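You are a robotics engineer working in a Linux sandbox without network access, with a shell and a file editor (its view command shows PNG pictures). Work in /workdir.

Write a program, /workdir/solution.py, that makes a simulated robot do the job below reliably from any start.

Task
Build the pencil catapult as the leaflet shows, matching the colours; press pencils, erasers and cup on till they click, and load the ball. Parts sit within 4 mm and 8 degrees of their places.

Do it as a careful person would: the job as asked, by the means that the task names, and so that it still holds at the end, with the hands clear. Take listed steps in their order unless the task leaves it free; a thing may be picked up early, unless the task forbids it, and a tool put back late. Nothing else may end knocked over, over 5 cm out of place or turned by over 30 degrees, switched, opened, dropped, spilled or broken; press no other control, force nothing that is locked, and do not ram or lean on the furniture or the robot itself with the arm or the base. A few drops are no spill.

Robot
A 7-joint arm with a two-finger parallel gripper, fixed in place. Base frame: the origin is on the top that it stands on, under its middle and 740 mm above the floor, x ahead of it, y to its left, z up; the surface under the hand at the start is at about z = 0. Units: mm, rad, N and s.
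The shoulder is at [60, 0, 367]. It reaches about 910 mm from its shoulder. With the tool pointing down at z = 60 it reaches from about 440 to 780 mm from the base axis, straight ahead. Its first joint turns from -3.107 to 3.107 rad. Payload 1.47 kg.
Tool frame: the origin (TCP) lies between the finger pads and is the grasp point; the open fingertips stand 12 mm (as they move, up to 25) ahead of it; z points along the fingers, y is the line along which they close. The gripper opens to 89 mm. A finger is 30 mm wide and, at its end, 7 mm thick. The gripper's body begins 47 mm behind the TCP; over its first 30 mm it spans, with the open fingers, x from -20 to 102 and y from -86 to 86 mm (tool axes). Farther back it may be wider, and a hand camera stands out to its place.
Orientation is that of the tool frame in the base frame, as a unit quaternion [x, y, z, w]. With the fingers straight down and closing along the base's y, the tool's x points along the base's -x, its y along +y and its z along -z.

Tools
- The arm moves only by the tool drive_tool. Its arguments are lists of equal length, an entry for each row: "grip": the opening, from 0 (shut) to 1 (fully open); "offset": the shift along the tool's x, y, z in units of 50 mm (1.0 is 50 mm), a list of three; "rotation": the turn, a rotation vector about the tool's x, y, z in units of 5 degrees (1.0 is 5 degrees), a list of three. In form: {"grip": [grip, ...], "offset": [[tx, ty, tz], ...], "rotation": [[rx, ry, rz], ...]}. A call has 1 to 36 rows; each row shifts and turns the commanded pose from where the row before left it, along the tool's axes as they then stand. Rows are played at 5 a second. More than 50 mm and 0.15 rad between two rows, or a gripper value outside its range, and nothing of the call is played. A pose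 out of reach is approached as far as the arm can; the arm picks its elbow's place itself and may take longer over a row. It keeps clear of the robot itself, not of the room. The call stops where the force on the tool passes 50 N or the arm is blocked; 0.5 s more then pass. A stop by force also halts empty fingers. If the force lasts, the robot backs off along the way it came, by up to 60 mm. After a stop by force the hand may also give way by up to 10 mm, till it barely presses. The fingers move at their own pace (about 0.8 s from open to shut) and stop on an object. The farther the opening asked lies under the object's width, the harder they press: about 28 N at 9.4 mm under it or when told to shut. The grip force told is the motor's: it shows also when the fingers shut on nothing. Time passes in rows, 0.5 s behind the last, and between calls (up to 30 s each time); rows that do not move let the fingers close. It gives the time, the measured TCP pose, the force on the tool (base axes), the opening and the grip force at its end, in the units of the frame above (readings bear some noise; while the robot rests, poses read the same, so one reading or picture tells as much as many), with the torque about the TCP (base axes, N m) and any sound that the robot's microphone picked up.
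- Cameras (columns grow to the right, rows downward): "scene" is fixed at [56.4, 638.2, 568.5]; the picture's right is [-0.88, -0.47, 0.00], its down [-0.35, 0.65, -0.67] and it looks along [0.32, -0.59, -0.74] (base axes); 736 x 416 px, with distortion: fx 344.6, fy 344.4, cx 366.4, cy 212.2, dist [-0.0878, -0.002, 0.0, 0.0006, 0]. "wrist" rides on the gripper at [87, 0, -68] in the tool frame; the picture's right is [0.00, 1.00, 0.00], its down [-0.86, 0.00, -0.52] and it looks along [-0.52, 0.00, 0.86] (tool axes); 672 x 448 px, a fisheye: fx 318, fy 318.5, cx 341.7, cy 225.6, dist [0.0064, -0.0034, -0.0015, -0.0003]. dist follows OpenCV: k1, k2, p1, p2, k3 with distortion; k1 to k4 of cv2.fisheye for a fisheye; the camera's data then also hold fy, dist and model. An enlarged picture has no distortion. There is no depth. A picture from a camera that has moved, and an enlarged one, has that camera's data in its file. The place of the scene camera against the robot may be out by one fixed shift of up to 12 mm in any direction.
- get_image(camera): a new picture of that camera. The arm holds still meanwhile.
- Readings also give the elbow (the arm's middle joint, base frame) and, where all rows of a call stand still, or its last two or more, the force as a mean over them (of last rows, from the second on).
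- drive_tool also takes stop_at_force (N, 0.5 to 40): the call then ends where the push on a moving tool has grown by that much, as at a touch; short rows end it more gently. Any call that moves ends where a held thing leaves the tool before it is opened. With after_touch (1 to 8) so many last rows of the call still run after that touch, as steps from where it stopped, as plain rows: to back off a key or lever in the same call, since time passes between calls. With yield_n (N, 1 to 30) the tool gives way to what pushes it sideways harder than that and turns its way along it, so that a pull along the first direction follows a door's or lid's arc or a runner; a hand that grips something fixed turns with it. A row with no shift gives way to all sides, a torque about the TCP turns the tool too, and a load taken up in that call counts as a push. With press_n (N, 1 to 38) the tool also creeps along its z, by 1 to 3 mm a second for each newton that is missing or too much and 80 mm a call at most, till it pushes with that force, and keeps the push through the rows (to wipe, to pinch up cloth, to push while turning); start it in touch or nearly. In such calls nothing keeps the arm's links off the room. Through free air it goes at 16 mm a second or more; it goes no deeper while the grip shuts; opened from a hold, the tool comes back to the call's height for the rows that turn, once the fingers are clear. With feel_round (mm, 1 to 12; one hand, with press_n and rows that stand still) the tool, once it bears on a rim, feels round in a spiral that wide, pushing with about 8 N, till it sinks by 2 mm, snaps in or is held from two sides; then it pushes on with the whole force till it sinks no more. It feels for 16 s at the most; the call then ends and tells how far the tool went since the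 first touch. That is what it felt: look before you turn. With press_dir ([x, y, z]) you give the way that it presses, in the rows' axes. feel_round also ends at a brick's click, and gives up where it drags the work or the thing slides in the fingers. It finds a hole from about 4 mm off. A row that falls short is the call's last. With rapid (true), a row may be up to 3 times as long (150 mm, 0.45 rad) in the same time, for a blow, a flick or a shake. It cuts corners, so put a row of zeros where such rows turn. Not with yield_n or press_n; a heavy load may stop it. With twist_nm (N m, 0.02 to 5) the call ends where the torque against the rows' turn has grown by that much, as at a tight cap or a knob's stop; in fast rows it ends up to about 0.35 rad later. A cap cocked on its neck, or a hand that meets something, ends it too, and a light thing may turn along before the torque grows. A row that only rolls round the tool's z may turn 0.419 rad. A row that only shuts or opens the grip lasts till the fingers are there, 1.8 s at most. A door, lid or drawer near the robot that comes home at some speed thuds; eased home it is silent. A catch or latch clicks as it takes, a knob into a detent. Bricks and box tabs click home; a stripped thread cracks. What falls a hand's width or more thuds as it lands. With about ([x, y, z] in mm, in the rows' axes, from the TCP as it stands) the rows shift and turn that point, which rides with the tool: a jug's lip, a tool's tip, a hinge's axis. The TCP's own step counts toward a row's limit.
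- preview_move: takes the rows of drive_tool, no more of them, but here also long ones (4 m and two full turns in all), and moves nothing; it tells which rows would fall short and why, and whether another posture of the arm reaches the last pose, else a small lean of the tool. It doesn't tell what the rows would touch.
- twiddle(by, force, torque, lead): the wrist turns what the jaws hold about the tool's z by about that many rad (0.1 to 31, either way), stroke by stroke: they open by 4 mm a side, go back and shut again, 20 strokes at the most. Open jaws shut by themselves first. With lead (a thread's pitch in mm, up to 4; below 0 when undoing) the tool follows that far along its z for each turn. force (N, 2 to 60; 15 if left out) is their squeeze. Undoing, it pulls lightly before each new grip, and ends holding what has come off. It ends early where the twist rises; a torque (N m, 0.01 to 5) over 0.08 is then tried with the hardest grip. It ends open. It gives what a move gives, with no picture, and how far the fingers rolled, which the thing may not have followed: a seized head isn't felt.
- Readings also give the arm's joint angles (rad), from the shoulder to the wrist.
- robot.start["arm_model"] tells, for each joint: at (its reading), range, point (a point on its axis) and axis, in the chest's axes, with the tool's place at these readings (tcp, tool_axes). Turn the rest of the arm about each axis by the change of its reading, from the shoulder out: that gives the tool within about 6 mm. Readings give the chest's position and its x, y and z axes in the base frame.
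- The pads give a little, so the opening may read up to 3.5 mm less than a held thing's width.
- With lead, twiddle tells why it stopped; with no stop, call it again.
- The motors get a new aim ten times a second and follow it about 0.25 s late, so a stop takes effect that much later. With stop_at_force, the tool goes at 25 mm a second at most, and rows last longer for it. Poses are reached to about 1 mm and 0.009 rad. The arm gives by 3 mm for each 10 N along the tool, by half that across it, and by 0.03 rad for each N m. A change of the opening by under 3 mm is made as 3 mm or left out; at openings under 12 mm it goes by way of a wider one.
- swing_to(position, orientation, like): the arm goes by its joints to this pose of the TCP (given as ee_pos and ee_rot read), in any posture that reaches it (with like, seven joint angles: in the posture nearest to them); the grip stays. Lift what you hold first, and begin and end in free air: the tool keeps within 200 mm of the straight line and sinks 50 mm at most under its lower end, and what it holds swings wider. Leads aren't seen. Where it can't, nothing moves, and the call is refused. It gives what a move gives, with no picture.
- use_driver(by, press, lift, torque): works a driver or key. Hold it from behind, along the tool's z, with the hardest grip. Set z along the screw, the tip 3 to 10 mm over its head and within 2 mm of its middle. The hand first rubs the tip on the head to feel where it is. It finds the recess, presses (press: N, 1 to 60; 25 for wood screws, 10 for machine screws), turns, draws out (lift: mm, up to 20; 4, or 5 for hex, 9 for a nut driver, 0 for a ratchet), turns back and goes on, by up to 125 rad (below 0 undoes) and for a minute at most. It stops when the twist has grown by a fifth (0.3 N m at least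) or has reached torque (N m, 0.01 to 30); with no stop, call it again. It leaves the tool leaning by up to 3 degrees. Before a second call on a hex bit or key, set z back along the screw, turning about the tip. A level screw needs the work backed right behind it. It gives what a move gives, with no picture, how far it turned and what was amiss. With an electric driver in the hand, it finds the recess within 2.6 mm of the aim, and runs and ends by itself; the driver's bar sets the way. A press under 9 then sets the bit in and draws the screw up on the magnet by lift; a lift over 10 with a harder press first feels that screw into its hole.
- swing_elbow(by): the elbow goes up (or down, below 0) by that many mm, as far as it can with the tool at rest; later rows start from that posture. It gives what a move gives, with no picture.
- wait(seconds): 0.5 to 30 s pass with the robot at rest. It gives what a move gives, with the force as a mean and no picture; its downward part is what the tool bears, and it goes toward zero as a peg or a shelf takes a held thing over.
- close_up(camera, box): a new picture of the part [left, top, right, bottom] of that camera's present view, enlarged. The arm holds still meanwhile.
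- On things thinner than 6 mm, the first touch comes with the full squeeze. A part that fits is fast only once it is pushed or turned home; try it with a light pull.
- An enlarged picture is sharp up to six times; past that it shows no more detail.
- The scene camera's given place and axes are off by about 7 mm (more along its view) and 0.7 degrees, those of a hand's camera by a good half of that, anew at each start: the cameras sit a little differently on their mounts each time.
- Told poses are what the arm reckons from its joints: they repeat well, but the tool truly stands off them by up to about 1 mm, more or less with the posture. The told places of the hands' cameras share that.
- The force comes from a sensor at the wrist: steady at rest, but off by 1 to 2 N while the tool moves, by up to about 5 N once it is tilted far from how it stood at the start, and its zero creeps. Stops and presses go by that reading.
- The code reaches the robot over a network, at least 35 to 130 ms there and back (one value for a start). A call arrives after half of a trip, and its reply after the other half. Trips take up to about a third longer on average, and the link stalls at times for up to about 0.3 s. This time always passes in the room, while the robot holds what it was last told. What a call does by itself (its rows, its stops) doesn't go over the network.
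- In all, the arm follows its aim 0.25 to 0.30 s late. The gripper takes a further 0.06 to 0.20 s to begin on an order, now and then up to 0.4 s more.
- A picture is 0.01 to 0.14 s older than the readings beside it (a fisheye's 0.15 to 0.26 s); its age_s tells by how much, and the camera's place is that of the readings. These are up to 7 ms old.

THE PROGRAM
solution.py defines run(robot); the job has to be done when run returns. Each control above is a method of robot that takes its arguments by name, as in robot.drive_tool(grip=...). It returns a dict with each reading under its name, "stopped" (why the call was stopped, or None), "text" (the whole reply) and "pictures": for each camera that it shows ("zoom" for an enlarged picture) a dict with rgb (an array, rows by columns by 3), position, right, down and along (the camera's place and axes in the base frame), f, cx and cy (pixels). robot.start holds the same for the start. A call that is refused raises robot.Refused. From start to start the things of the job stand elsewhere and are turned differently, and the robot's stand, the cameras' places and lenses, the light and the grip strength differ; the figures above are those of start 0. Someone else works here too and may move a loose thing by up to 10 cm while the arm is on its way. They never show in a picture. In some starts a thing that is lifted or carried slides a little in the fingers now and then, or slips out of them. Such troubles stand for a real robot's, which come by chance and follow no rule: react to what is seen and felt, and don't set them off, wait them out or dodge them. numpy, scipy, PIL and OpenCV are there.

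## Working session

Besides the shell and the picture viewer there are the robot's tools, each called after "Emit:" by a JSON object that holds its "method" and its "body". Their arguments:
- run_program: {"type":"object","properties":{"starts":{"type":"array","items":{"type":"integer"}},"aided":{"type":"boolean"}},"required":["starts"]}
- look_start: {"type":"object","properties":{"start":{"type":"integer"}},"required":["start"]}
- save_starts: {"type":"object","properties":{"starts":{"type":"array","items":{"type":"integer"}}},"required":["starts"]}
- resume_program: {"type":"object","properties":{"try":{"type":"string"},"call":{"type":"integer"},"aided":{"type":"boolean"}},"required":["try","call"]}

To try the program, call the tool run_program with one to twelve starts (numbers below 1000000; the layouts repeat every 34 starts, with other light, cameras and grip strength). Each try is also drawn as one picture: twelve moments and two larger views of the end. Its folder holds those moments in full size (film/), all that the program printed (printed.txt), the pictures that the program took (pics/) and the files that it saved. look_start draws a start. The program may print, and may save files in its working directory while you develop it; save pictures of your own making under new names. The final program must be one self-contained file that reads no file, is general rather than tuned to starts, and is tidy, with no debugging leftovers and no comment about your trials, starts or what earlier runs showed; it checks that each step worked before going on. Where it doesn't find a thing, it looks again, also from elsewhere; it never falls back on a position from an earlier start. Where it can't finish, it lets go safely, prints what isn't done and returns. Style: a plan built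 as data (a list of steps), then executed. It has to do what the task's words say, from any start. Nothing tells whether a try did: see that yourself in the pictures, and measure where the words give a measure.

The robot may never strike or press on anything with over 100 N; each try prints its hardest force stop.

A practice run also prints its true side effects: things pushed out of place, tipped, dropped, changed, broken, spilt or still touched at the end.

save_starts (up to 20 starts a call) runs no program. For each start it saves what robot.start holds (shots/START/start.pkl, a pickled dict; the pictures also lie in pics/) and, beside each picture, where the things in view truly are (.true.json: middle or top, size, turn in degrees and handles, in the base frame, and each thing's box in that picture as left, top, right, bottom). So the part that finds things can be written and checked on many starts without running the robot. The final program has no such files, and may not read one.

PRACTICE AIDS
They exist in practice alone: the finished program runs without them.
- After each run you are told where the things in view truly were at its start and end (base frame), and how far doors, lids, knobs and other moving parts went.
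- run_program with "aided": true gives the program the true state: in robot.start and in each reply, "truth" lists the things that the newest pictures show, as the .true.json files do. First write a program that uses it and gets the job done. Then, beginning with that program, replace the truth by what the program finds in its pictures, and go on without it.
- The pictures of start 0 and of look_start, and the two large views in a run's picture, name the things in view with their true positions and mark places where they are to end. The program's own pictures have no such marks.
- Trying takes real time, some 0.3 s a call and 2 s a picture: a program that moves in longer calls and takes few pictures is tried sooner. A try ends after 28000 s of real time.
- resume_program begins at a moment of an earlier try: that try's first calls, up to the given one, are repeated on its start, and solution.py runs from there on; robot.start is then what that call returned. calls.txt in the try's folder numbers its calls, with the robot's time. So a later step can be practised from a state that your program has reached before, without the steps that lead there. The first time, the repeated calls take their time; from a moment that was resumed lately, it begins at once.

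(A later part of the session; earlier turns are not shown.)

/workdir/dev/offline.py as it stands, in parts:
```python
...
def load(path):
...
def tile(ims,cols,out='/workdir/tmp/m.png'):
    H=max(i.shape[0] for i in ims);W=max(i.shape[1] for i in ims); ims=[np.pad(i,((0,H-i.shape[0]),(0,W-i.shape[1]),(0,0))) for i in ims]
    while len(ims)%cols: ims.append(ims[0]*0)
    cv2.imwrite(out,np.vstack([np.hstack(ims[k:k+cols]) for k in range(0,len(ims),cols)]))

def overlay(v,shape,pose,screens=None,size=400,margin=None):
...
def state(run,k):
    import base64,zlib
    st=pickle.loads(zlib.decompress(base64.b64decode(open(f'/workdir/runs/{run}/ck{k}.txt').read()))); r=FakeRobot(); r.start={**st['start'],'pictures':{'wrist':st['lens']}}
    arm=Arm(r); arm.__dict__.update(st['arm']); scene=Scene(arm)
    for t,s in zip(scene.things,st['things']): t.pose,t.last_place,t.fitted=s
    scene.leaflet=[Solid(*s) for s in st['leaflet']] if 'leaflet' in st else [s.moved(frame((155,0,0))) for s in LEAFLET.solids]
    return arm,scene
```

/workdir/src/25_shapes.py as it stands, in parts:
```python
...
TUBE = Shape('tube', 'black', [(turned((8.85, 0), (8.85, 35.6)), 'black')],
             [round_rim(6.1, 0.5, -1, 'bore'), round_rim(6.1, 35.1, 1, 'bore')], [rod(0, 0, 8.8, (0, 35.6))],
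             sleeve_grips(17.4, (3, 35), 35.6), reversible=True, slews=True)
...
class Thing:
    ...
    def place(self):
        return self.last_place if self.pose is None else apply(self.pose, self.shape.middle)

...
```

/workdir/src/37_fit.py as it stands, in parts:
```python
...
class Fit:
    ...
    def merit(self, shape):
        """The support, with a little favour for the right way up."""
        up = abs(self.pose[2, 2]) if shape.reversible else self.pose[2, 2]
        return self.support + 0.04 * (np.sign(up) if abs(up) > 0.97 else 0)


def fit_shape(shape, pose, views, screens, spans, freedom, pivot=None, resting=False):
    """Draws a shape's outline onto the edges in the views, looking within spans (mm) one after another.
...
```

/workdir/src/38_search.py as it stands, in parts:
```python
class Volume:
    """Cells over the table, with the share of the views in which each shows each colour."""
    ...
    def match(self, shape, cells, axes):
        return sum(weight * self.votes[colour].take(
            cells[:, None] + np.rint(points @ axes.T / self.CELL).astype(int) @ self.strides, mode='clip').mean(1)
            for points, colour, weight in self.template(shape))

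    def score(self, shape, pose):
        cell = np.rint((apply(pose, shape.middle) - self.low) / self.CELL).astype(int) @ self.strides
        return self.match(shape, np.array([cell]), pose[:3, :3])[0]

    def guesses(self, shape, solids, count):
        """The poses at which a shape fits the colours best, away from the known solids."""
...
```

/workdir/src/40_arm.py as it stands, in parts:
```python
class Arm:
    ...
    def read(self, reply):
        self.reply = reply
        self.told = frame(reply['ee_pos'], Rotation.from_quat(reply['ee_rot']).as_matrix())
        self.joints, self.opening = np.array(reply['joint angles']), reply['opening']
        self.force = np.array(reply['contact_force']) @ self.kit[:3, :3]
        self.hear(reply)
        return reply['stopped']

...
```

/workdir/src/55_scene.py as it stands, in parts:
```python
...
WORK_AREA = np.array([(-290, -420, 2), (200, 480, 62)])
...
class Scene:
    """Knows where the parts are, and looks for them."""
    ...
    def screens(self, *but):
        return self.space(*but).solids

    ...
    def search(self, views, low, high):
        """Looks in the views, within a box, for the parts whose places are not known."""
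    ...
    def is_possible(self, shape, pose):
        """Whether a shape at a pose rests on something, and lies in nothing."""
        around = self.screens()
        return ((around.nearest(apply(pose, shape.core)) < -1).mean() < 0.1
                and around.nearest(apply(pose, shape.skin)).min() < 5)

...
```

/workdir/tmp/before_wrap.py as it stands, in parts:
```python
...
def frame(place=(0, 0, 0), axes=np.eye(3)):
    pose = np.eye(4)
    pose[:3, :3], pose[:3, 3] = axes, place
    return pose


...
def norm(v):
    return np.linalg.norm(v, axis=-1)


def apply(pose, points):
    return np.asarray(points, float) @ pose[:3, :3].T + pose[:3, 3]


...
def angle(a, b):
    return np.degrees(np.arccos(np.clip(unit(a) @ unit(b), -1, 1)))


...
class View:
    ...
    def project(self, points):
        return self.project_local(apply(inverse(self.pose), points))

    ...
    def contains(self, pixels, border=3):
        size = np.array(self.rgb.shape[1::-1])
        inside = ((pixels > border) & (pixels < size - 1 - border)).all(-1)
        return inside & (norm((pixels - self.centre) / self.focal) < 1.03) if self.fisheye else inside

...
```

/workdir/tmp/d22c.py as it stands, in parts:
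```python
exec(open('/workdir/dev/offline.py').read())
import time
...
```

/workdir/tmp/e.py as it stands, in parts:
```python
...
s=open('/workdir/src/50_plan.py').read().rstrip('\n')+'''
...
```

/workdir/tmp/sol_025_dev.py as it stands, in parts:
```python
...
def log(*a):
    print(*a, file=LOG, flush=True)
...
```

View /workdir/tmp/m.png

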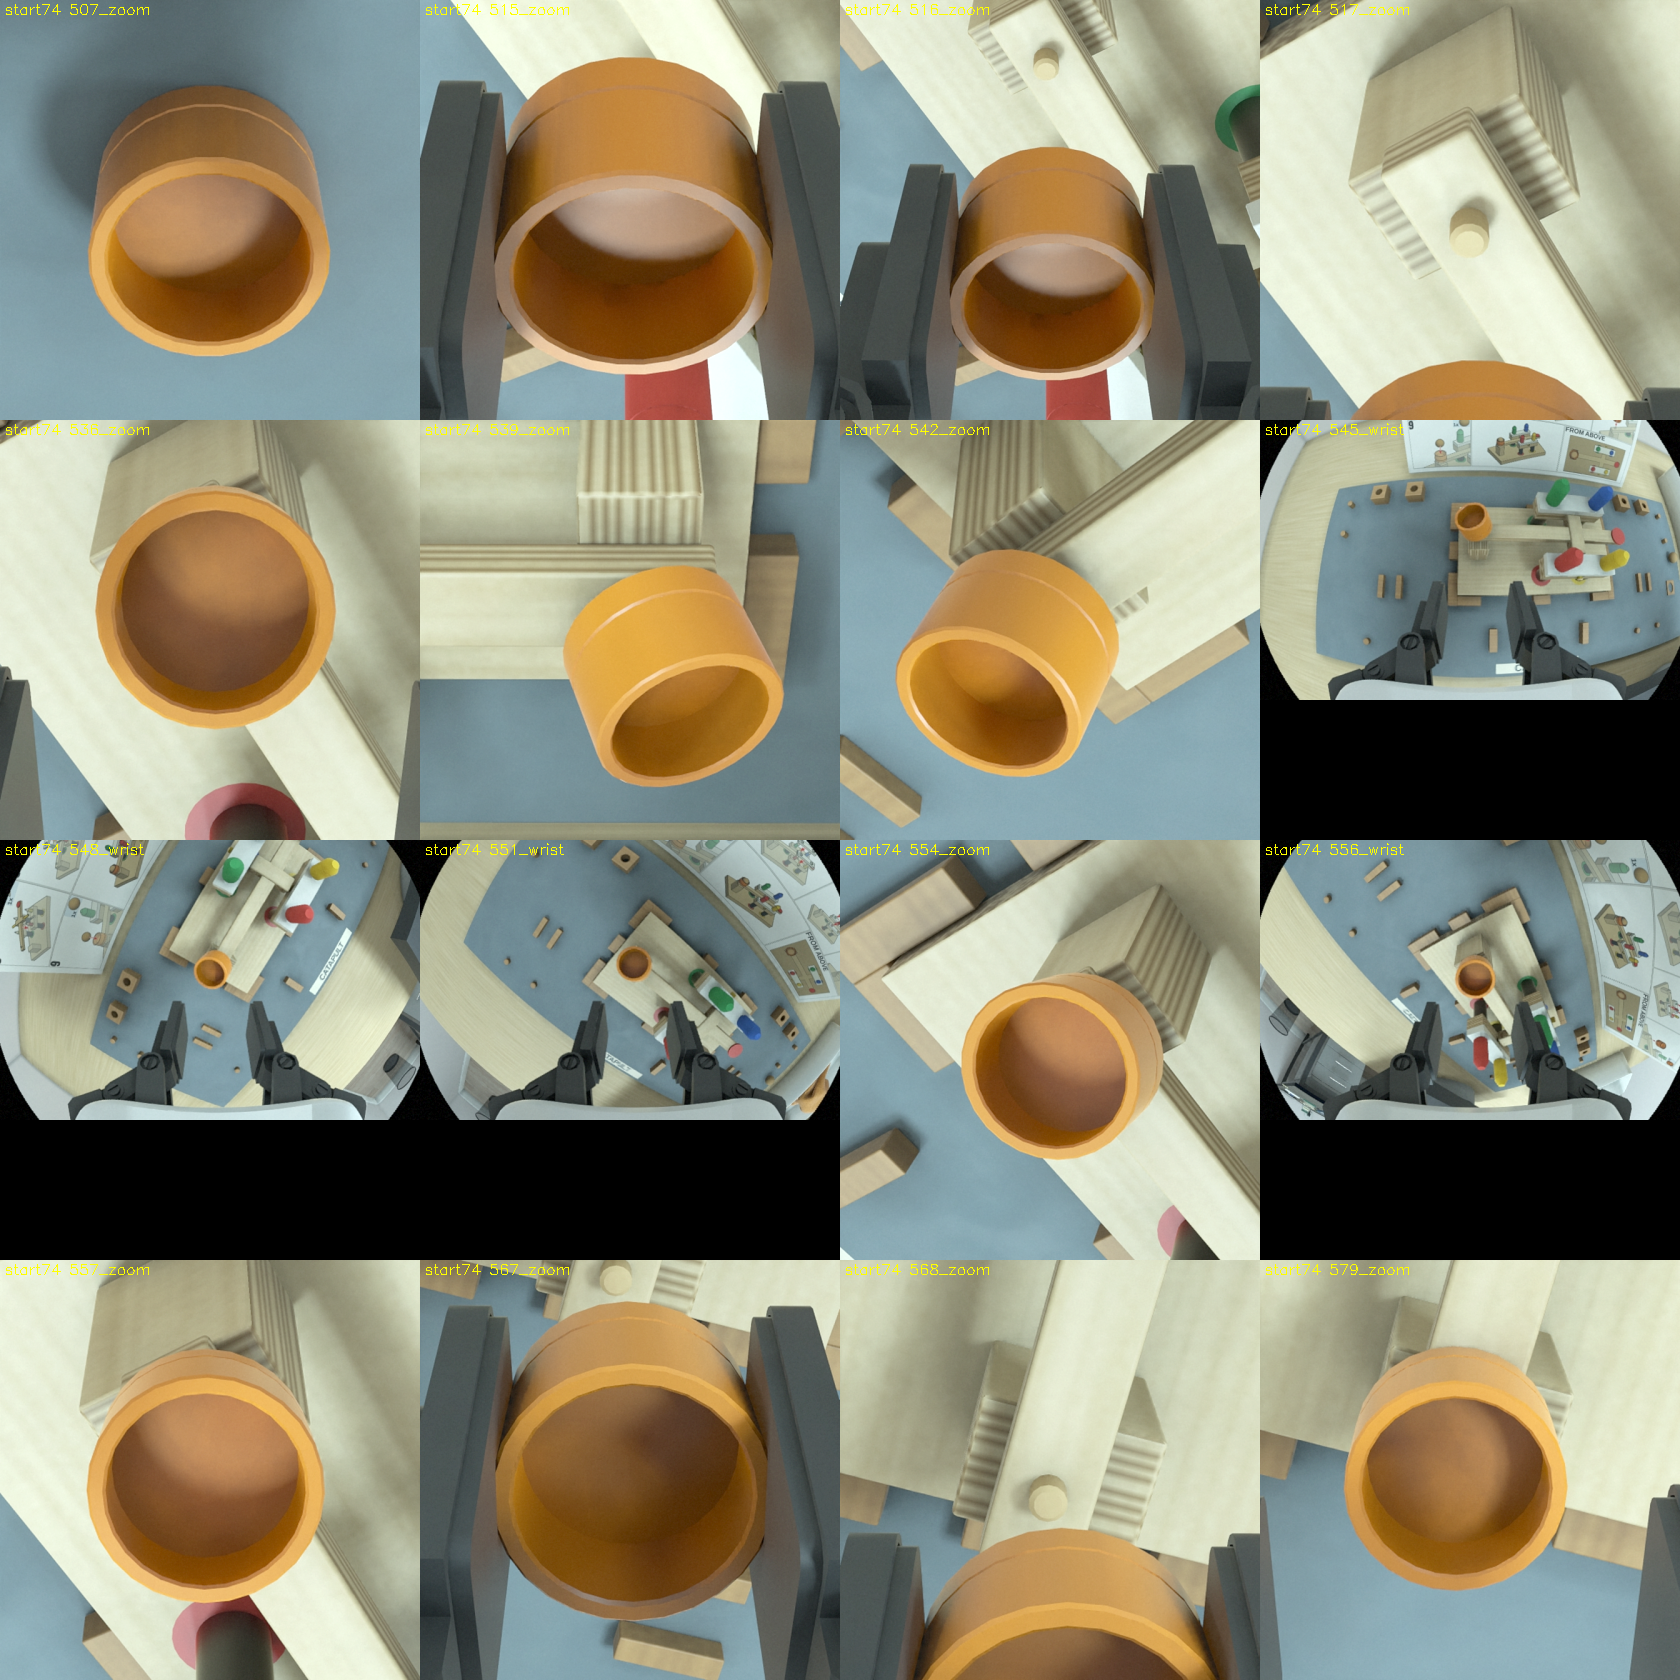

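```bash
cd /workdir && export OMP_NUM_THREADS=1 && cat src/38_search.py && sed -n 1,217p src/37_fit.py
```

```text
class Volume:
    """Cells over the table, with the share of the views in which each shows each colour."""
    CELL = 3

    def __init__(self, views, solids, low, high):
        self.low = np.array(low, float)
        self.size = ((high - self.low) // self.CELL + 1).astype(int)
        self.strides = np.array([1, self.size[0], self.size[0] * self.size[1]])
        self.cells = np.indices(self.size[::-1]).reshape(3, -1)[::-1].T
        self.points = (self.low + self.cells * self.CELL).astype(np.float32)
        self.votes = {colour: np.zeros(len(self.cells), np.float32) for colour in COLOURS}
        seen, obstacles = np.full(len(self.cells), 2e-6, np.float32), Obstacles(solids)
        for view in views:
            distance = norm(self.points - view.eye)
            some = np.flatnonzero(distance < 560)
            pixels = view.project(self.points[some])
            inside = view.contains(pixels)
            some, (x, y) = some[inside], np.rint(pixels[inside]).astype(int).T
            visible = distance[some] < self.depths(view, obstacles)[y // 4, x // 4] + 1
            some, x, y = some[visible], x[visible], y[visible]
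            weight = distance[some] ** -2
            seen[some] += weight
            tone = tones(view.rgb * view.arm.gains).astype(np.float32)
            for colour, ranges in COLOURS.items():
                low, high = np.transpose(ranges) + np.outer([-1, 1], [0.03, 0.04, 0.1])
                self.votes[colour][some] += weight * (cv2.inRange(tone, low, high)[y, x] > 0)
        for votes in self.votes.values():
            votes /= seen

    @staticmethod
    def depths(view, obstacles):
        """For every fourth pixel, the distance to the first known thing; 0 on the fingers."""
        rows, columns = np.mgrid[1.5:view.rgb.shape[0]:4, 1.5:view.rgb.shape[1]:4]
        ends = view.eye + 600 * view.rays(np.c_[columns.ravel(), rows.ravel()])
        depths = 600 * obstacles.free_share(view.eye, ends) * ~view.screened(ends, None)
        return cv2.erode(depths.reshape(rows.shape), np.ones((2, 2)))

    @staticmethod
    @functools.cache
    def template(shape):
        """Points about the shape's middle that should show a colour, or not: (points, colour, weight)."""
        lattice = np.random.default_rng(0).uniform(shape.corners.min(0) - 8, shape.corners.max(0) + 8, (20000, 3))
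        depth = Obstacles(shape.solids).distances(lattice).min(0)
        groups, inside = [(lattice[(depth > 4) & (depth < 8)][:50], shape.colour, -0.7)], depth < -1.3
        holes = [rim.path.mean(0) for rim in shape.rims if shape.spins == 2 and len(rim.path) > 2]
        for x, y, _ in holes:
            inside &= norm(lattice[:, :2] - (x, y)) > 9
        for colour in {colour for _, colour in shape.hulls}:
            within = [((lattice > c.min(0)) & (lattice < c.max(0))).all(1) for c, own in shape.hulls if own == colour]
            groups.append((lattice[inside & np.any(within, 0)][:40], colour, 1 if colour == shape.colour else 0.3))
        for x, y, z in holes:
            groups += [(circle(2.5, z, 5, x, y), 'hole', 0.3), (circle(9, z, 8, x, y), 'hole', -0.3)]
        return [(points - shape.middle, colour, weight) for points, colour, weight in groups]

    @staticmethod
    def attitudes(shape):
        """The ways in which a shape can stand, lie or lean."""
        if shape is BALL:
            return [np.eye(3)]
        if not shape.round:
            return [turn(UP, yaw) @ turn(EX, roll) for yaw in range(0, 360 // shape.spins, 12)
                    for roll in (0, 90, 180, 270)[:4 - 2 * shape.reversible]]
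        leans = [turn(UP, yaw) @ turn(EY, lean) for yaw in range(0, 360, 15)
                 for lean in (90, 68, 40, 112, 140)[:5 - 2 * shape.reversible]]
        return [np.eye(3), turn(EY, 180)][:2 - shape.reversible] + leans

    def match(self, shape, cells, axes):
        return sum(weight * self.votes[colour].take(
            cells[:, None] + np.rint(points @ axes.T / self.CELL).astype(int) @ self.strides, mode='clip').mean(1)
            for points, colour, weight in self.template(shape))

    def score(self, shape, pose):
        cell = np.rint((apply(pose, shape.middle) - self.low) / self.CELL).astype(int) @ self.strides
        return self.match(shape, np.array([cell]), pose[:3, :3])[0]

    def guesses(self, shape, solids, count):
        """The poses at which a shape fits the colours best, away from the known solids."""
        votes = self.votes[shape.colour]
        seeds = np.flatnonzero((votes > 0.45) & (self.cells.sum(1) % 2 == 0))
        if len(seeds) > 6000:
            seeds = seeds[(self.cells[seeds, 0] % 2 == 0) & (self.points[seeds, 2] < 42)]
        if not len(seeds):
            return []
        obstacles = Obstacles(solids)
        seeds = seeds[obstacles.distances(self.points[seeds]).min(0) > 2]
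        floors = floor_height(self.points[seeds])
        rise = np.where(obstacles.distances(self.points[seeds]).min(0) < self.points[seeds, 2] - floors - 1, 99, 4)
        found = []
        for axes in self.attitudes(shape):
            bottoms = self.points[seeds, 2] + ((shape.corners - shape.middle) @ axes[2]).min()
            sink = 3 + 20 * (0.1 < abs(axes[2, 2]) < 0.9)
            some = seeds[(bottoms > -3) & (bottoms - floors > -sink) & (bottoms - floors < rise)]
            score = self.match(shape, some, axes)
            found += [(score[k], self.points[some[k]], axes) for k in np.argsort(-score)[:60] if score[k] > 0.2]
        chosen = []
        for _, place, axes in sorted(found, key=lambda option: -option[0]):
            near = [other for at, other in chosen if norm(at - place) < 16]
            main = 2 if shape.round else 0
            if len(near) < 2 and all(angle(other[:, main], axes[:, main]) > 35
                                     or angle(other[:, 2], axes[:, 2]) > 35 for other in near):
                chosen.append((place, axes))
            if len(chosen) == count:
                break
        standing = [grounded(shape, place, np.eye(3)) for place, axes in chosen if shape.round and axes[2, 2] < 1]
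        return [frame(place - axes @ shape.middle, axes) for place, axes in chosen] + standing


# ------------------------------------------------------------------ fitting shapes to the pictures

# The ranges of log(red / green), log(blue / green) and log(brightness / that of the base's top).
COLOURS = {'red': ((0.5, 9), (-0.45, 0.3), (-2.6, 9)), 'green': ((-9, -0.5), (-1.3, -0.18), (-2.6, 9)),
           'blue': ((-9, -0.1), (0.36, 9), (-2.6, 9)), 'yellow': ((-0.12, 0.24), (-9, -0.66), (-2.2, 9)),
           'orange': ((0.33, 0.9), (-9, -0.5), (-2.2, 9)), 'cork': ((0.09, 0.22), (-0.55, -0.3), (-1.5, 0.2)),
           'wood': ((-0.05, 0.14), (-0.4, -0.12), (-1.4, 0.5)), 'white': ((-0.15, -0.04), (-0.08, 0.08), (-0.7, 0.8)),
           'black': ((-0.16, 0), (-0.1, 0.1), (-9, -1.05)), 'bore': ((-0.3, 0.3), (-0.4, 0.2), (-9, -1.8)),
           'hole': ((-0.35, 0.35), (-0.7, 0.2), (-9, -0.85))}
# How much wider those ranges are from close by for the glossy tubes, which mirror what is around them.
MIRRORED = np.array([(-0.5, 0.5), (-0.6, 0.7), (0, 0.5)])
GROUND = Obstacles(FLOORS + RESTS)
VIEW_PLAY = 0.35


def tones(rgb):
    """Two hues and the brightness, as logarithms, of white-balanced colours. In the dark, hues fade to grey."""
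    logs = np.log(rgb + 4)
    level = logs.mean(-1, keepdims=True) - np.log(140)
    hues, slack = logs[..., ::2] - logs[..., 1:2], 0.4 * np.clip(-1.35 - level, 0, 0.7)
    return np.concatenate([hues - np.clip(hues - (-0.09, 0), -slack, slack), level], -1)


def likeness(tone, ranges):
    outside = np.maximum(np.maximum(ranges[..., 0] - tone, tone - ranges[..., 1]), 0)
    soft = np.array([0.05, 0.07, 0.35]) + 0.25 * np.clip(abs(ranges).min(-1), 0, 0.5) * [1, 1, 0]
    return np.exp(-0.5 * ((outside / soft) ** 2).sum(-1))


def outline(shape, pose, view, screens):
    """A shape's visible edges: points in its frame, outward normals in the picture, colour ranges, which are rims."""
    to_camera = inverse(view.pose) @ pose
    eye = inverse(to_camera)[:3, 3]

    def flat(points):
        local = apply(to_camera, points)
        return local[:, :2] / np.maximum(local[:, 2:], 5)

    loops = [corners[cv2.convexHull(flat(corners).astype(np.float32), returnPoints=False)[:, 0]]
             for corners, _ in shape.hulls]
    curves = [(np.vstack([loop, loop[:1]]), colour) for loop, (_, colour) in zip(loops, shape.hulls)]
    curves += [(rim.path, rim.colour) for rim in shape.rims if unit(eye - rim.path.mean(0))[2] * rim.side > 0.25]
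    points, ways, ranges, rims = [], [], [], []
    for k, (path, colour) in enumerate(curves):
        sides = np.diff(path, axis=0)
        run = np.r_[0, np.cumsum(norm(np.diff(flat(path), axis=0)))] * norm(eye - path.mean(0))
        count = int(np.clip(run[-1] / 2.2, 8, 90))
        index, share = np.divmod(np.interp((np.arange(count) + 0.5) / count * run[-1], run, range(len(run))), 1)
        found = path[index.astype(int)] + share[:, None] * sides[index.astype(int)]
        free = np.ones(count, bool)
        for other in (loops[:k] + loops[k + 1:] if k < len(loops) else ()):
            way, off = unit(flat(np.roll(other, -1, 0)) - flat(other)), flat(found)[:, None] - flat(other)
            free &= (way[:, 0] * off[..., 1] - way[:, 1] * off[..., 0]).min(1) < -0.7 / norm(eye)
        points.append(found[free])
        ways.append(unit(sides[index.astype(int)][free]))
        ranges.append(np.tile(COLOURS[colour], (free.sum(), 1, 1)))
        rims.append(np.full(free.sum(), k >= len(loops)))
    points, ways, ranges, rims = map(np.concatenate, (points, ways, ranges, rims))
    if shape is TUBE and not view.fisheye:
        ranges, rims = ranges + MIRRORED, np.ones_like(rims)
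    pixels = view.project_local(apply(to_camera, points))
    normals = unit(view.project_local(apply(to_camera, points + 0.1 * ways)) - pixels)[:, ::-1] * [1, -1]
    seen = view.contains(pixels) & (apply(to_camera, points)[:, 2] > 10)
    seen &= ~view.screened(apply(pose, points), screens)
    return points[seen], normals[seen], ranges[seen], rims[seen]


def edge_scores(view, pixels, normals, ranges, rims, span):
    """Offsets along the normals (pixels), and how much each looks like the part's edge (0 to 1)."""
    step = max(0.5, span / 16)
    reach, gap = int(max(span / step, 4)), int(np.ceil(1.4 / step))
    offsets = np.arange(-reach - gap, reach + gap + 1) * step
    tone = tones(sample(view.rgb, pixels[:, None] + offsets[:, None] * normals[:, None]) * view.arm.gains)
    like = likeness(tone, ranges[:, None])
    level = np.exp(tone[..., 2:] / 2)
    look = np.concatenate([tone[..., :2] * level * 1.3, level * 1.4], -1)
    inner, outer = slice(0, -2 * gap), slice(2 * gap, None)
    contrast = norm(look[:, inner] - look[:, outer])
    unlike = 1 - np.where(rims, 0.2, 0.6)[:, None] * like[:, outer]
    scores = contrast ** 2 / (contrast ** 2 + 0.1 ** 2) * like[:, inner] * unlike
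    sharp = norm(np.gradient(look, axis=1))[:, gap:-gap] * 2 * gap
    peaks = cv2.dilate(sharp, np.ones((1, 2 * gap + 1)))
    return offsets[gap:-gap], scores * (sharp / (peaks + 1e-9)) ** 3


@dataclass
class Fit:
    """A pose, the share of its outline that lies on edges (in all, and in the worst view), and that outline's size."""
    pose: np.ndarray
    support: float = 0
    worst: float = 0
    count: int = 0

    @property
    def evidence(self):
        return (self.support - 0.5) * self.count

    def merit(self, shape):
        """The support, with a little favour for the right way up."""
        up = abs(self.pose[2, 2]) if shape.reversible else self.pose[2, 2]
        return self.support + 0.04 * (np.sign(up) if abs(up) > 0.97 else 0)


def fit_shape(shape, pose, views, screens, spans, freedom, pivot=None, resting=False):
    """Draws a shape's outline onto the edges in the views, looking within spans (mm) one after another.

    freedom: how far it is likely to be off along (mm) and about (degrees) the pivot's axes.
    resting: whether it lies on the ground.
    Of two close views the first may shift a little, since the arm's errors vary with its posture.
    """
    pivot = frame(apply(pose, shape.middle)) if pivot is None else pivot
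    start, state = pose, np.zeros(8)
    freedom = np.r_[freedom[:3], np.radians(freedom[3:]), VIEW_PLAY, VIEW_PLAY]

    def posed(state):
        return pivot @ nudge(state[:6]) @ inverse(pivot) @ start

    for span in spans:
        pose, nudged = posed(state), [posed(state + d) for d in np.eye(6, 8) * 1e-3]
        lines = []
        for view in views:
            points, normals, ranges, rims = outline(shape, pose, view, screens)
            if len(points):
                scale, pixels = view.mm_per_pixel(apply(pose, shape.middle)), view.project(apply(pose, points))
                moved = view.project(np.array([apply(p, points) for p in nudged]))
                shifts = view is not views[-1] and not view.fisheye
                expected = pixels + shifts * state[6:] / scale
                offsets, scores = edge_scores(view, expected, normals, ranges, rims, span / scale)
                slopes = np.c_[((moved - pixels) * normals).sum(2).T * 1e3 * scale, shifts * normals]
                lines.append((slopes, offsets * scale, scores, scale))
        if not lines:
            return Fit(pose)
        change = np.zeros(8)
        if resting:
            gaps = GROUND.distances(apply(pose, shape.skin)).min(0)
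            low = shape.skin[gaps < gaps.min() + 4]
            gaps, *lifted = (GROUND.distances(apply(p, low)).min(0) for p in [pose] + nudged)
            lifts = (np.array(lifted + [gaps, gaps]) - gaps).T * 1e3
        for width in span * np.array([0.6, 0.5, 0.4, 0.3, 0.25, 0.2]):
            gram, pull = np.diag(freedom ** -2.), -state / freedom ** 2
            for slopes, offsets, scores, scale in lines:
                spread = max(width, 0.8 * scale)
                weights = scores ** 2 * np.exp(-0.5 * ((offsets - (slopes @ change)[:, None]) / spread) ** 2)
                best = weights.max(1)
                trust = best / (best + 0.1) / (0.3 + spread) ** 2
                gram += slopes.T * trust @ slopes
                pull += slopes.T * trust @ (weights @ offsets / (weights.sum(1) + 1e-12))
            if resting:
                now = gaps + lifts @ change
                touching = now <= max(0, now.min())
                afloat = 1 + max(0, now.min() / width) ** 4
                trust = touching * 30 / np.sqrt(touching.sum()) / afloat / (0.3 + width) ** 2
                gram += lifts.T * trust @ lifts
                pull -= lifts.T * trust @ gaps
            change = np.linalg.solve(gram, pull)
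        state += change
    hits = [np.minimum(2 * (scores * (abs(offsets - (slopes @ change)[:, None]) < 0.45 + 0.7 * scale)).max(1), 1)
            for slopes, offsets, scores, scale in lines]
    worst = min((part.mean() for part in hits if len(part) >= 12), default=0)
    return Fit(posed(state), np.concatenate(hits).mean(), worst, sum(map(len, hits)))


def grounded(shape, place, axes):
    """The pose in which a shape with these axes rests on the floor, with its middle over a place."""
    height = floor_height(place) - ((shape.corners - shape.middle) @ axes[2]).min()
    return frame((*place[:2], height) - axes @ shape.middle, axes)


def fit_loose(shape, pose, views, screens, good):
    """Fits a loose part near a pose, either way round, and in other attitudes too unless its support is good."""
    def best(poses):
        fits = [fit_shape(shape, start, views, screens, (7, 4, 2, 1.2, 0.8), (6, 6, 4, 15, 15, 15), resting=True)
                for start in poses]
        return max(fits, key=lambda fit: fit.merit(shape))

    def both_ways(pose):
        return [pose, pose @ shape.about_middle(turn(EX, 180))][:2 - shape.reversible]

    fit = best(both_ways(pose))
    if fit.support >= good or shape is BALL:
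        return fit
    place = apply(fit.pose, shape.middle)
    if shape.round:
        leans = [turn(UP, yaw) @ turn(EY, lean) for yaw in range(0, 360, 45)
                 for lean in (50, 90, 130)[:3 - shape.reversible]]
        others = ([grounded(shape, place + aside, np.eye(3)) for aside in (0, *circle(9, 0, 6))]
                  + [frame(place - axes @ shape.middle, axes) for axes in leans])
    else:
        level = turn(UP, np.degrees(np.arctan2(fit.pose[1, 0], fit.pose[0, 0])))
        others = [grounded(shape, place, level @ turn(EX, roll)) for roll in (0, 90, 180, 270)]
    return best(both_ways(best([fit.pose] + others).pose))


def fit_held(shape, pose, tool, view, screens):
    """Fits a part in the fingers near a pose."""
    pivot = tool @ frame((0, 0, 14))
    tight = fit_shape(shape, pose, [view], screens, (2, 1.2, 0.8), (0.6, 0.3, 0.6, 0.5, 1.5, 0.5), pivot)
    loose = fit_shape(shape, pose, [view], screens, (8, 5, 3, 1.5, 0.8), (4, 0.3, 4, 0.5, 10, 0.5), pivot)
    return loose if loose.support > tight.support + 0.12 else tight


def fit_slid(shape, pose, tool, view, screens, sideways):
    """Fits a part that has slid down between the pads or swung, and perhaps moved sideways by one of some shifts."""
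    across = unit(np.cross(tool[:3, 1], -UP) + 1e-3 * tool[:3, 0])
    pivot = frame(apply(tool, 14 * UP), np.c_[across, tool[:3, 1], np.cross(across, tool[:3, 1])])

    def best(starts, spans, count):
        fits = [fit_shape(shape, start, [view], screens, spans, (len(sideways), 0.3, 5, 0.5, 6, 0.5), pivot)
                for start in starts]
        return sorted(fits, key=lambda fit: -fit.evidence)[:count]

    fits = best([pivot @ frame((x, 0, z), turn(EY, tilt)) @ inverse(pivot) @ pose
                 for x in sideways for z in range(0, 33, 8)
                 for tilt in ((0,) if shape is BALL else (0, -15, 15, -30, 30, -50, 50))], (6, 4, 2), 5)
    return best([fit.pose for fit in fits], (3, 1.5, 0.8), 1)[0]
```

```bash
cd /workdir && export OMP_NUM_THREADS=1 && cat > tmp/d71.py <<'E'
exec(open('/workdir/dev/offline.py').read())
_,scene=state('031_start71',0)
arm,views,d=load('/workdir/runs/031_start71'); scene.arm=arm; arm.shunned=[]
for t in scene.things: print(t.shape.name, None if t.pose is None else (t.place.round(),t.pose[:3,2].round(1)))
pose=frame((-31,-272,11)); ims=[]
vs=[views[k] for k in list(range(1,12))+list(range(14,21))]
for k,v in zip(list(range(1,12))+list(range(14,21)),vs):
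    if v.contains(v.project(apply(pose,TUBE.corners))).all():
        im=overlay(v,TUBE,pose,scene.screens(),260,12); cv2.putText(im,str(k),(4,14),0,0.5,(0,255,255),1); ims.append(im)
for n in (11,18):
    f=fit_shape(TUBE,pose,vs[:n],scene.screens(),(7,4,2,1.2),(6,6,4,15,15,15),resting=True); vol=Volume(vs[:n],scene.screens().solids,*WORK_AREA)
    print(f.support,f.count,f.merit(TUBE),vol.score(TUBE,f.pose),f.pose[:3,3],scene.is_possible(TUBE,f.pose))
    print([ (apply(p,TUBE.middle).round().tolist(),round(vol.score(TUBE,p),2)) for p in vol.guesses(TUBE,scene.screens().solids,10)])
tile(ims,6)
E
python3 tmp/d71.py
```

```text
blue pencil (array([ 95., 240.,  63.]), array([-0., -0.,  1.]))
green pencil (array([  95., -240.,   63.]), array([0., 0., 1.]))
yellow pencil (array([  95., -181.,   63.]), array([ 0., -0.,  1.]))
red pencil (array([ 95., 180.,  63.]), array([-0., -0.,  1.]))
throwing arm (array([-117.,    4.,   28.]), array([ 0., -0.,  1.]))
keeper (array([ -50., -205.,   23.]), array([-0.,  0.,  1.]))
keeper (array([-49., 205.,  23.]), array([-0., -0.,  1.]))
block (array([ 17., 209.,  20.]), array([0., 0., 1.]))
block (array([  25., -205.,   20.]), array([-0., -0.,  1.]))
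cup (array([ 64., 297.,  21.]), array([0., 0., 1.]))
blue eraser (array([-108., -123.,   19.]), array([ 1.,  0., -0.]))
green eraser (array([-174.,  171.,   16.]), array([ 0.8, -0.2,  0.5]))
yellow eraser (array([-130.,  277.,   19.]), array([-0.8, -0.6, -0. ]))
red eraser (array([-138., -217.,   19.]), array([-0.1, -1. ,  0. ]))
tube (array([-90., 193.,  29.]), array([-0.,  0.,  1.]))
tube None
tube (array([  84., -365.,   20.]), array([-0. , -0.8,  0.6]))
tube (array([-12., 379.,   9.]), array([-0., -1.,  0.]))
ball (array([ -25., -371.,   11.]), array([0., 0., 1.]))
0.6594191434648903 413 0.6994191434648903 0.47108588 [ -31.11 -272.28   11.07] True
[([-11.0, 372.0, 23.0], np.float32(0.77)), ([-14.0, 372.0, 26.0], np.float32(0.76)), ([-212.0, -186.0, 56.0], np.float32(0.67)), ([-14.0, 360.0, 50.0], np.float32(0.65)), ([-14.0, 357.0, 47.0], np.float32(0.64)), ([-209.0, -165.0, 56.0], np.float32(0.63)), ([79.0, -357.0, 38.0], np.float32(0.63)), ([-101.0, -39.0, 20.0], np.float32(0.62)), ([82.0, -357.0, 35.0], np.float32(0.61)), ([-218.0, -72.0, 50.0], np.float32(0.6)), ([-11.0, 372.0, 18.0], np.float32(0.38)), ([-14.0, 372.0, 18.0], np.float32(0.4)), ([-212.0, -186.0, 18.0], np.float32(0.07)), ([-14.0, 360.0, 18.0], np.float32(0.34)), ([-209.0, -165.0, 18.0], np.float32(0.18)), ([79.0, -357.0, 18.0], np.float32(0.05)), ([-101.0, -39.0, 29.0], np.float32(0.25)), ([82.0, -357.0, 18.0], np.float32(0.1)), ([-218.0, -72.0, 18.0], np.float32(-0.04))]
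0.6328295784189785 574 0.6728295784189785 0.45922405 [ -31.27 -272.3    11.02] True
[([-11.0, 372.0, 23.0], np.float32(0.73)), ([-14.0, 369.0, 23.0], np.float32(0.73)), ([-212.0, -186.0, 56.0], np.float32(0.68)), ([82.0, -357.0, 35.0], np.float32(0.64)), ([82.0, -360.0, 38.0], np.float32(0.64)), ([-209.0, -165.0, 56.0], np.float32(0.63)), ([-209.0, -147.0, 56.0], np.float32(0.61)), ([-218.0, -72.0, 50.0], np.float32(0.6)), ([-101.0, -39.0, 20.0], np.float32(0.6)), ([-212.0, -186.0, 56.0], np.float32(0.6)), ([-11.0, 372.0, 18.0], np.float32(0.36)), ([-14.0, 369.0, 18.0], np.float32(0.36)), ([-212.0, -186.0, 18.0], np.float32(0.07)), ([82.0, -357.0, 18.0], np.float32(0.15)), ([82.0, -360.0, 18.0], np.float32(0.05)), ([-209.0, -165.0, 18.0], np.float32(0.15)), ([-209.0, -147.0, 18.0], np.float32(0.13)), ([-218.0, -72.0, 18.0], np.float32(-0.04)), ([-101.0, -39.0, 29.0], np.float32(0.23)), ([-212.0, -186.0, 18.0], np.float32(0.07))]
```

View /workdir/tmp/m.png

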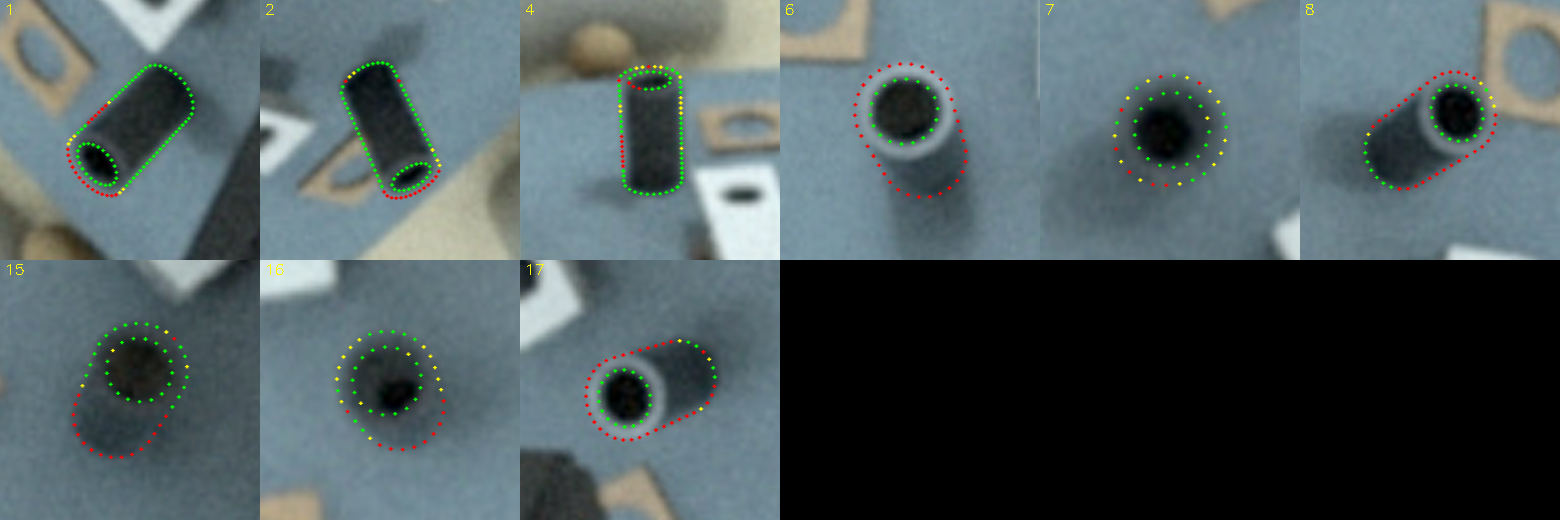

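```bash
cd /workdir && export OMP_NUM_THREADS=1 && python3 - <<'E'
p='src/38_search.py'; s=open(p).read()
old="""            score = self.match(shape, some, axes)
            found += [(score[k], self.points[some[k]], axes) for k in np.argsort(-score)[:60] if score[k] > 0.2]
"""
new="""            score = self.match(shape, some, axes)
            favour = 0.25 * (shape is TUBE and axes[2, 2] == 1)  # Standing, it mirrors the tray and looks less black.
            found += [(score[k] + favour, self.points[some[k]], axes)
                      for k in np.argsort(-score)[:60] if score[k] > 0.2]
"""
assert old in s; open(p,'w').write(s.replace(old,new))
E
cat > tmp/dsearch.py <<'E'
exec(open('/workdir/dev/offline.py').read())
import time,re
for run in sys.argv[1:]:
    _,ref=state(run,0); arm,views,d=load('/workdir/runs/'+run); arm.shunned=[]
    ids=eval(re.search(r'search v(\[[^]]*\])',open(f'/workdir/runs/{run}/log.txt').read()).group(1))
    scene=Scene(arm); scene.leaflet=ref.leaflet; H=[]
    for t,r in zip(scene.things,ref.things):
        if t.shape is not TUBE: t.pose=r.pose
    scene.follow_up=lambda t,poses: H.append([apply(p,t.shape.middle).round().tolist() for p in poses if scene.is_possible(t.shape,p)])
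    t0=time.time(); scene.search([views[k] for k in ids],*WORK_AREA)
    out=[]
    for t in scene.things:
        if t.shape is TUBE and t.pose is not None:
            r=min((r for r in ref.things if r.shape is TUBE and r.pose is not None),key=lambda r:norm(r.place-t.place))
            out.append(f'{norm(r.place-t.place):.0f}/{min(angle(r.pose[:3,2],t.pose[:3,2]),angle(r.pose[:3,2],-t.pose[:3,2])):.0f}')
    print(run,out,'hunches',H,f'{time.time()-t0:.0f}s',flush=True)
E
cd runs; A=$(ls -d 031_start* ); B=$(ls -d 029_start* 025_start{19,36,38,44,47}); cd ..; (timeout 560 python3 tmp/dsearch.py $A > tmp/o1.txt 2>&1 & timeout 560 python3 tmp/dsearch.py $B > tmp/o2.txt 2>&1; wait); cat tmp/o1.txt tmp/o2.txt
```

```text
031_start71 ['1/1', '0/0'] hunches [[[-88.0, 193.0, 29.0]], [[-88.0, 193.0, 29.0]]] 28s
031_start74 ['0/0', '0/0', '0/0', '0/0'] hunches [] 18s
031_start78 ['0/0', '0/0', '0/0', '0/0'] hunches [] 15s
031_start79 ['0/1', '0/0', '0/0', '0/0'] hunches [] 18s
031_start80 ['0/1', '0/0', '0/0', '0/1'] hunches [] 17s
031_start81 ['0/0', '0/1', '0/1', '0/0'] hunches [] 18s
031_start82 ['0/0', '0/0', '0/0', '0/0'] hunches [] 15s
031_start83 ['1/0', '0/0', '0/0', '0/0'] hunches [] 12s
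031_start84 ['0/0', '0/0', '0/0', '0/1'] hunches [] 14s
031_start85 ['0/1', '0/0', '0/0', '0/0'] hunches [] 18s
031_start86 ['0/0', '0/1', '0/0', '0/0'] hunches [] 18s
031_start87 ['0/0', '0/0', '0/0', '0/0'] hunches [] 18s
025_start19 ['0/0', '0/0', '0/0', '0/0'] hunches [] 15s
025_start36 ['0/1', '0/0', '0/0', '0/0'] hunches [] 30s
025_start38 ['0/0', '0/0', '0/0', '0/0'] hunches [] 20s
025_start44 ['0/0', '0/0', '0/0', '0/0'] hunches [] 18s
025_start47 ['0/0', '0/0', '0/0', '0/0'] hunches [] 14s
029_start12 ['0/0', '0/0', '0/0', '0/0'] hunches [] 14s
029_start20 ['0/0', '0/0', '0/0', '0/0'] hunches [] 15s
029_start21 ['0/0', '0/0', '0/0', '0/0'] hunches [] 14s
029_start22 ['0/1', '0/0', '0/0', '0/0'] hunches [] 19s
029_start23 ['0/0', '0/0', '0/0', '0/0'] hunches [] 17s
029_start28 ['0/0', '0/1', '0/0', '0/0'] hunches [] 14s
029_start39 ['0/0', '0/0', '0/1', '0/0'] hunches [] 17s
```

```bash
cd /workdir && export OMP_NUM_THREADS=1 && cat > tmp/d71b.py <<'E'
exec(open('/workdir/dev/offline.py').read())
_,scene=state('031_start71',0)
arm,views,d=load('/workdir/runs/031_start71'); scene.arm=arm; arm.shunned=[]
for t in scene.things:
    if t.shape is TUBE: t.pose=None
vs=[views[k] for k in range(1,12)]; vol=Volume(vs,scene.screens().solids,*WORK_AREA)
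for p in vol.guesses(TUBE,scene.screens().solids,22)[:22]: print(apply(p,TUBE.middle).round(),p[:3,2].round(1),round(float(vol.score(TUBE,p)),2))
for c in ((-31,-272),(-90,193)):
    near=(norm(vol.points[:,:2]-c)<9)&(vol.points[:,2]>11)&(vol.points[:,2]<47)
    for z in np.unique(vol.points[near,2]): v=vol.votes['black'][near&(vol.points[:,2]==z)]; print(z,round(float(v.mean()),2),round(float(v.max()),2),end=' | ')
    print(vol.score(TUBE,frame((*c,11))))
E
python3 tmp/d71b.py
```

```text
[-14. 381.  17.] [0. 0. 1.] 0.72
[-14. 357.  47.] [0. 0. 1.] 0.64
[  85. -372.   17.] [0. 0. 1.] 0.64
[-11. 366.  23.] [0. 0. 1.] 0.63
[  82. -357.   23.] [0. 0. 1.] 0.6
[-11. 381.   8.] [0. 1. 0.] 0.82
[-92. 192.  32.] [0. 0. 1.] 0.57
[  88. -372.   20.] [-0.6  0.3  0.8] 0.68
[-212. -186.   56.] [-0. -1.  0.] 0.67
[-14. 366.  26.] [0.  0.6 0.8] 0.66
[-14. 360.  50.] [ 0.2 -0.6  0.8] 0.65
[  82. -363.   35.] [ 0.3 -1.   0. ] 0.63
[-209. -165.   56.] [-0. -1.  0.] 0.63
[-101.  -39.   20.] [-0.5 -0.9  0. ] 0.62
[-218.  -72.   50.] [0.6 0.2 0.8] 0.6
[-209. -147.   56.] [-0. -1.  0.] 0.59
[-212. -186.   56.] [0. 1. 0.] 0.59
[  82. -369.   35.] [-0.6  0.3  0.8] 0.57
[-236.  -63.   47.] [-0. -1.  0.] 0.57
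[-104.    6.   20.] [-0. -1.  0.] 0.57
[-206. -168.   56.] [-0.7 -0.7  0. ] 0.57
[-209. -129.   56.] [ 0.3 -1.   0. ] 0.56
14.0 0.42 0.76 | 17.0 0.45 0.79 | 20.0 0.45 0.79 | 23.0 0.48 0.79 | 26.0 0.47 0.79 | 29.0 0.47 0.79 | 32.0 0.46 0.97 | 35.0 0.47 0.97 | 38.0 0.47 0.97 | 41.0 0.48 0.97 | 44.0 0.37 0.97 | 0.46150336
14.0 0.41 0.94 | 17.0 0.46 0.95 | 20.0 0.47 0.95 | 23.0 0.51 0.96 | 26.0 0.51 0.95 | 29.0 0.51 0.95 | 32.0 0.53 0.95 | 35.0 0.53 0.95 | 38.0 0.52 0.95 | 41.0 0.54 0.96 | 44.0 0.49 0.96 | 0.45276344
```

```bash
cd /workdir && export OMP_NUM_THREADS=1 && python3 - <<'E'
p='src/38_search.py'; s=open(p).read()
old=s[s.index("            favour = 0.25"):s.index("        chosen = []")]
new="""            order = np.argsort(-score)[:(score > 0.2).sum()]
            _, peaks = np.unique(self.cells[some[order]] // (4, 4, 7) @ self.strides, return_index=True)
            favour = 0.25 * (shape is TUBE and axes[2, 2] == 1)  # Standing, it mirrors the tray and looks less black.
            found += [(score[k] + favour, self.points[some[k]], axes) for k in order[np.sort(peaks)[:40]]]
"""
open(p,'w').write(s.replace(old,new))
E
python3 tmp/d71b.py | head -14
cat > tmp/dsearch.py <<'E'
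exec(open('/workdir/dev/offline.py').read())
import time,re
for run in sys.argv[1:]:
    _,ref=state(run,0); arm,views,d=load('/workdir/runs/'+run); arm.shunned=[]
    ids=eval(re.search(r'search v(\[[^]]*\])',open(f'/workdir/runs/{run}/log.txt').read()).group(1))
    scene=Scene(arm); scene.leaflet=ref.leaflet; H=[]
    scene.follow_up=lambda t,poses: H.append((t.shape.name,[apply(p,t.shape.middle).round().tolist() for p in poses if scene.is_possible(t.shape,p)]))
    t0=time.time(); scene.search([views[k] for k in ids],*WORK_AREA)
    out=[]
    for t in scene.things:
        if t.pose is not None:
            r=min((r for r in ref.things if r.shape is t.shape and r.pose is not None),key=lambda r:norm(r.place-t.place))
            a=angle(r.pose[:3,2],t.pose[:3,2]); a=min(a,180-a) if t.shape.reversible else a
            if norm(r.place-t.place)>2 or a>6: out.append(f'{t.shape.name} {norm(r.place-t.place):.0f}/{a:.0f}')
    print(run,out,'hunches',H,f'{time.time()-t0:.0f}s',flush=True)
E
cd runs; A=$(ls -d 031_start* ); B=$(ls -d 029_start* 025_start{19,36,38,44,47}); cd ..; (python3 tmp/dsearch.py $A > tmp/o1.txt 2>&1 & python3 tmp/dsearch.py $B > tmp/o2.txt 2>&1; wait); cat tmp/o1.txt tmp/o2.txt
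```

```text
[-14. 381.  17.] [0. 0. 1.] 0.72
[-14. 357.  47.] [0. 0. 1.] 0.64
[  85. -372.   17.] [0. 0. 1.] 0.64
[-11. 366.  23.] [0. 0. 1.] 0.63
[  82. -357.   23.] [0. 0. 1.] 0.6
[-11. 381.   8.] [0. 1. 0.] 0.82
[-92. 192.  32.] [0. 0. 1.] 0.57
[ -35. -273.   26.] [0. 0. 1.] 0.51
[  79. -357.   44.] [0. 0. 1.] 0.48
[-212. -138.   50.] [0. 0. 1.] 0.47
[-209. -108.   53.] [0. 0. 1.] 0.44
[  88. -372.   20.] [-0.6  0.3  0.8] 0.68
[-212. -186.   56.] [-0. -1.  0.] 0.67
[-14. 369.  35.] [0. 1. 0.] 0.66
031_start71 [] hunches [('tube', [[-31.0, -272.0, 29.0], [-88.0, 193.0, 29.0]]), ('tube', [[-31.0, -272.0, 29.0], [-88.0, 193.0, 29.0]])] 38s
031_start74 [] hunches [] 32s
031_start78 [] hunches [] 32s
031_start79 [] hunches [] 35s
031_start80 [] hunches [] 41s
031_start81 [] hunches [] 36s
031_start82 [] hunches [] 29s
031_start83 [] hunches [] 27s
031_start84 [] hunches [] 30s
031_start85 [] hunches [] 34s
031_start86 [] hunches [] 30s
031_start87 [] hunches [] 32s
025_start19 [] hunches [] 30s
025_start36 [] hunches [('tube', [[12.0, -365.0, 20.0]])] 41s
025_start38 [] hunches [] 35s
025_start44 [] hunches [] 36s
025_start47 [] hunches [] 32s
029_start12 [] hunches [] 30s
029_start20 [] hunches [] 29s
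029_start21 [] hunches [] 30s
029_start22 [] hunches [] 33s
029_start23 [] hunches [] 32s
029_start28 [] hunches [] 29s
029_start39 [] hunches [] 34s
```

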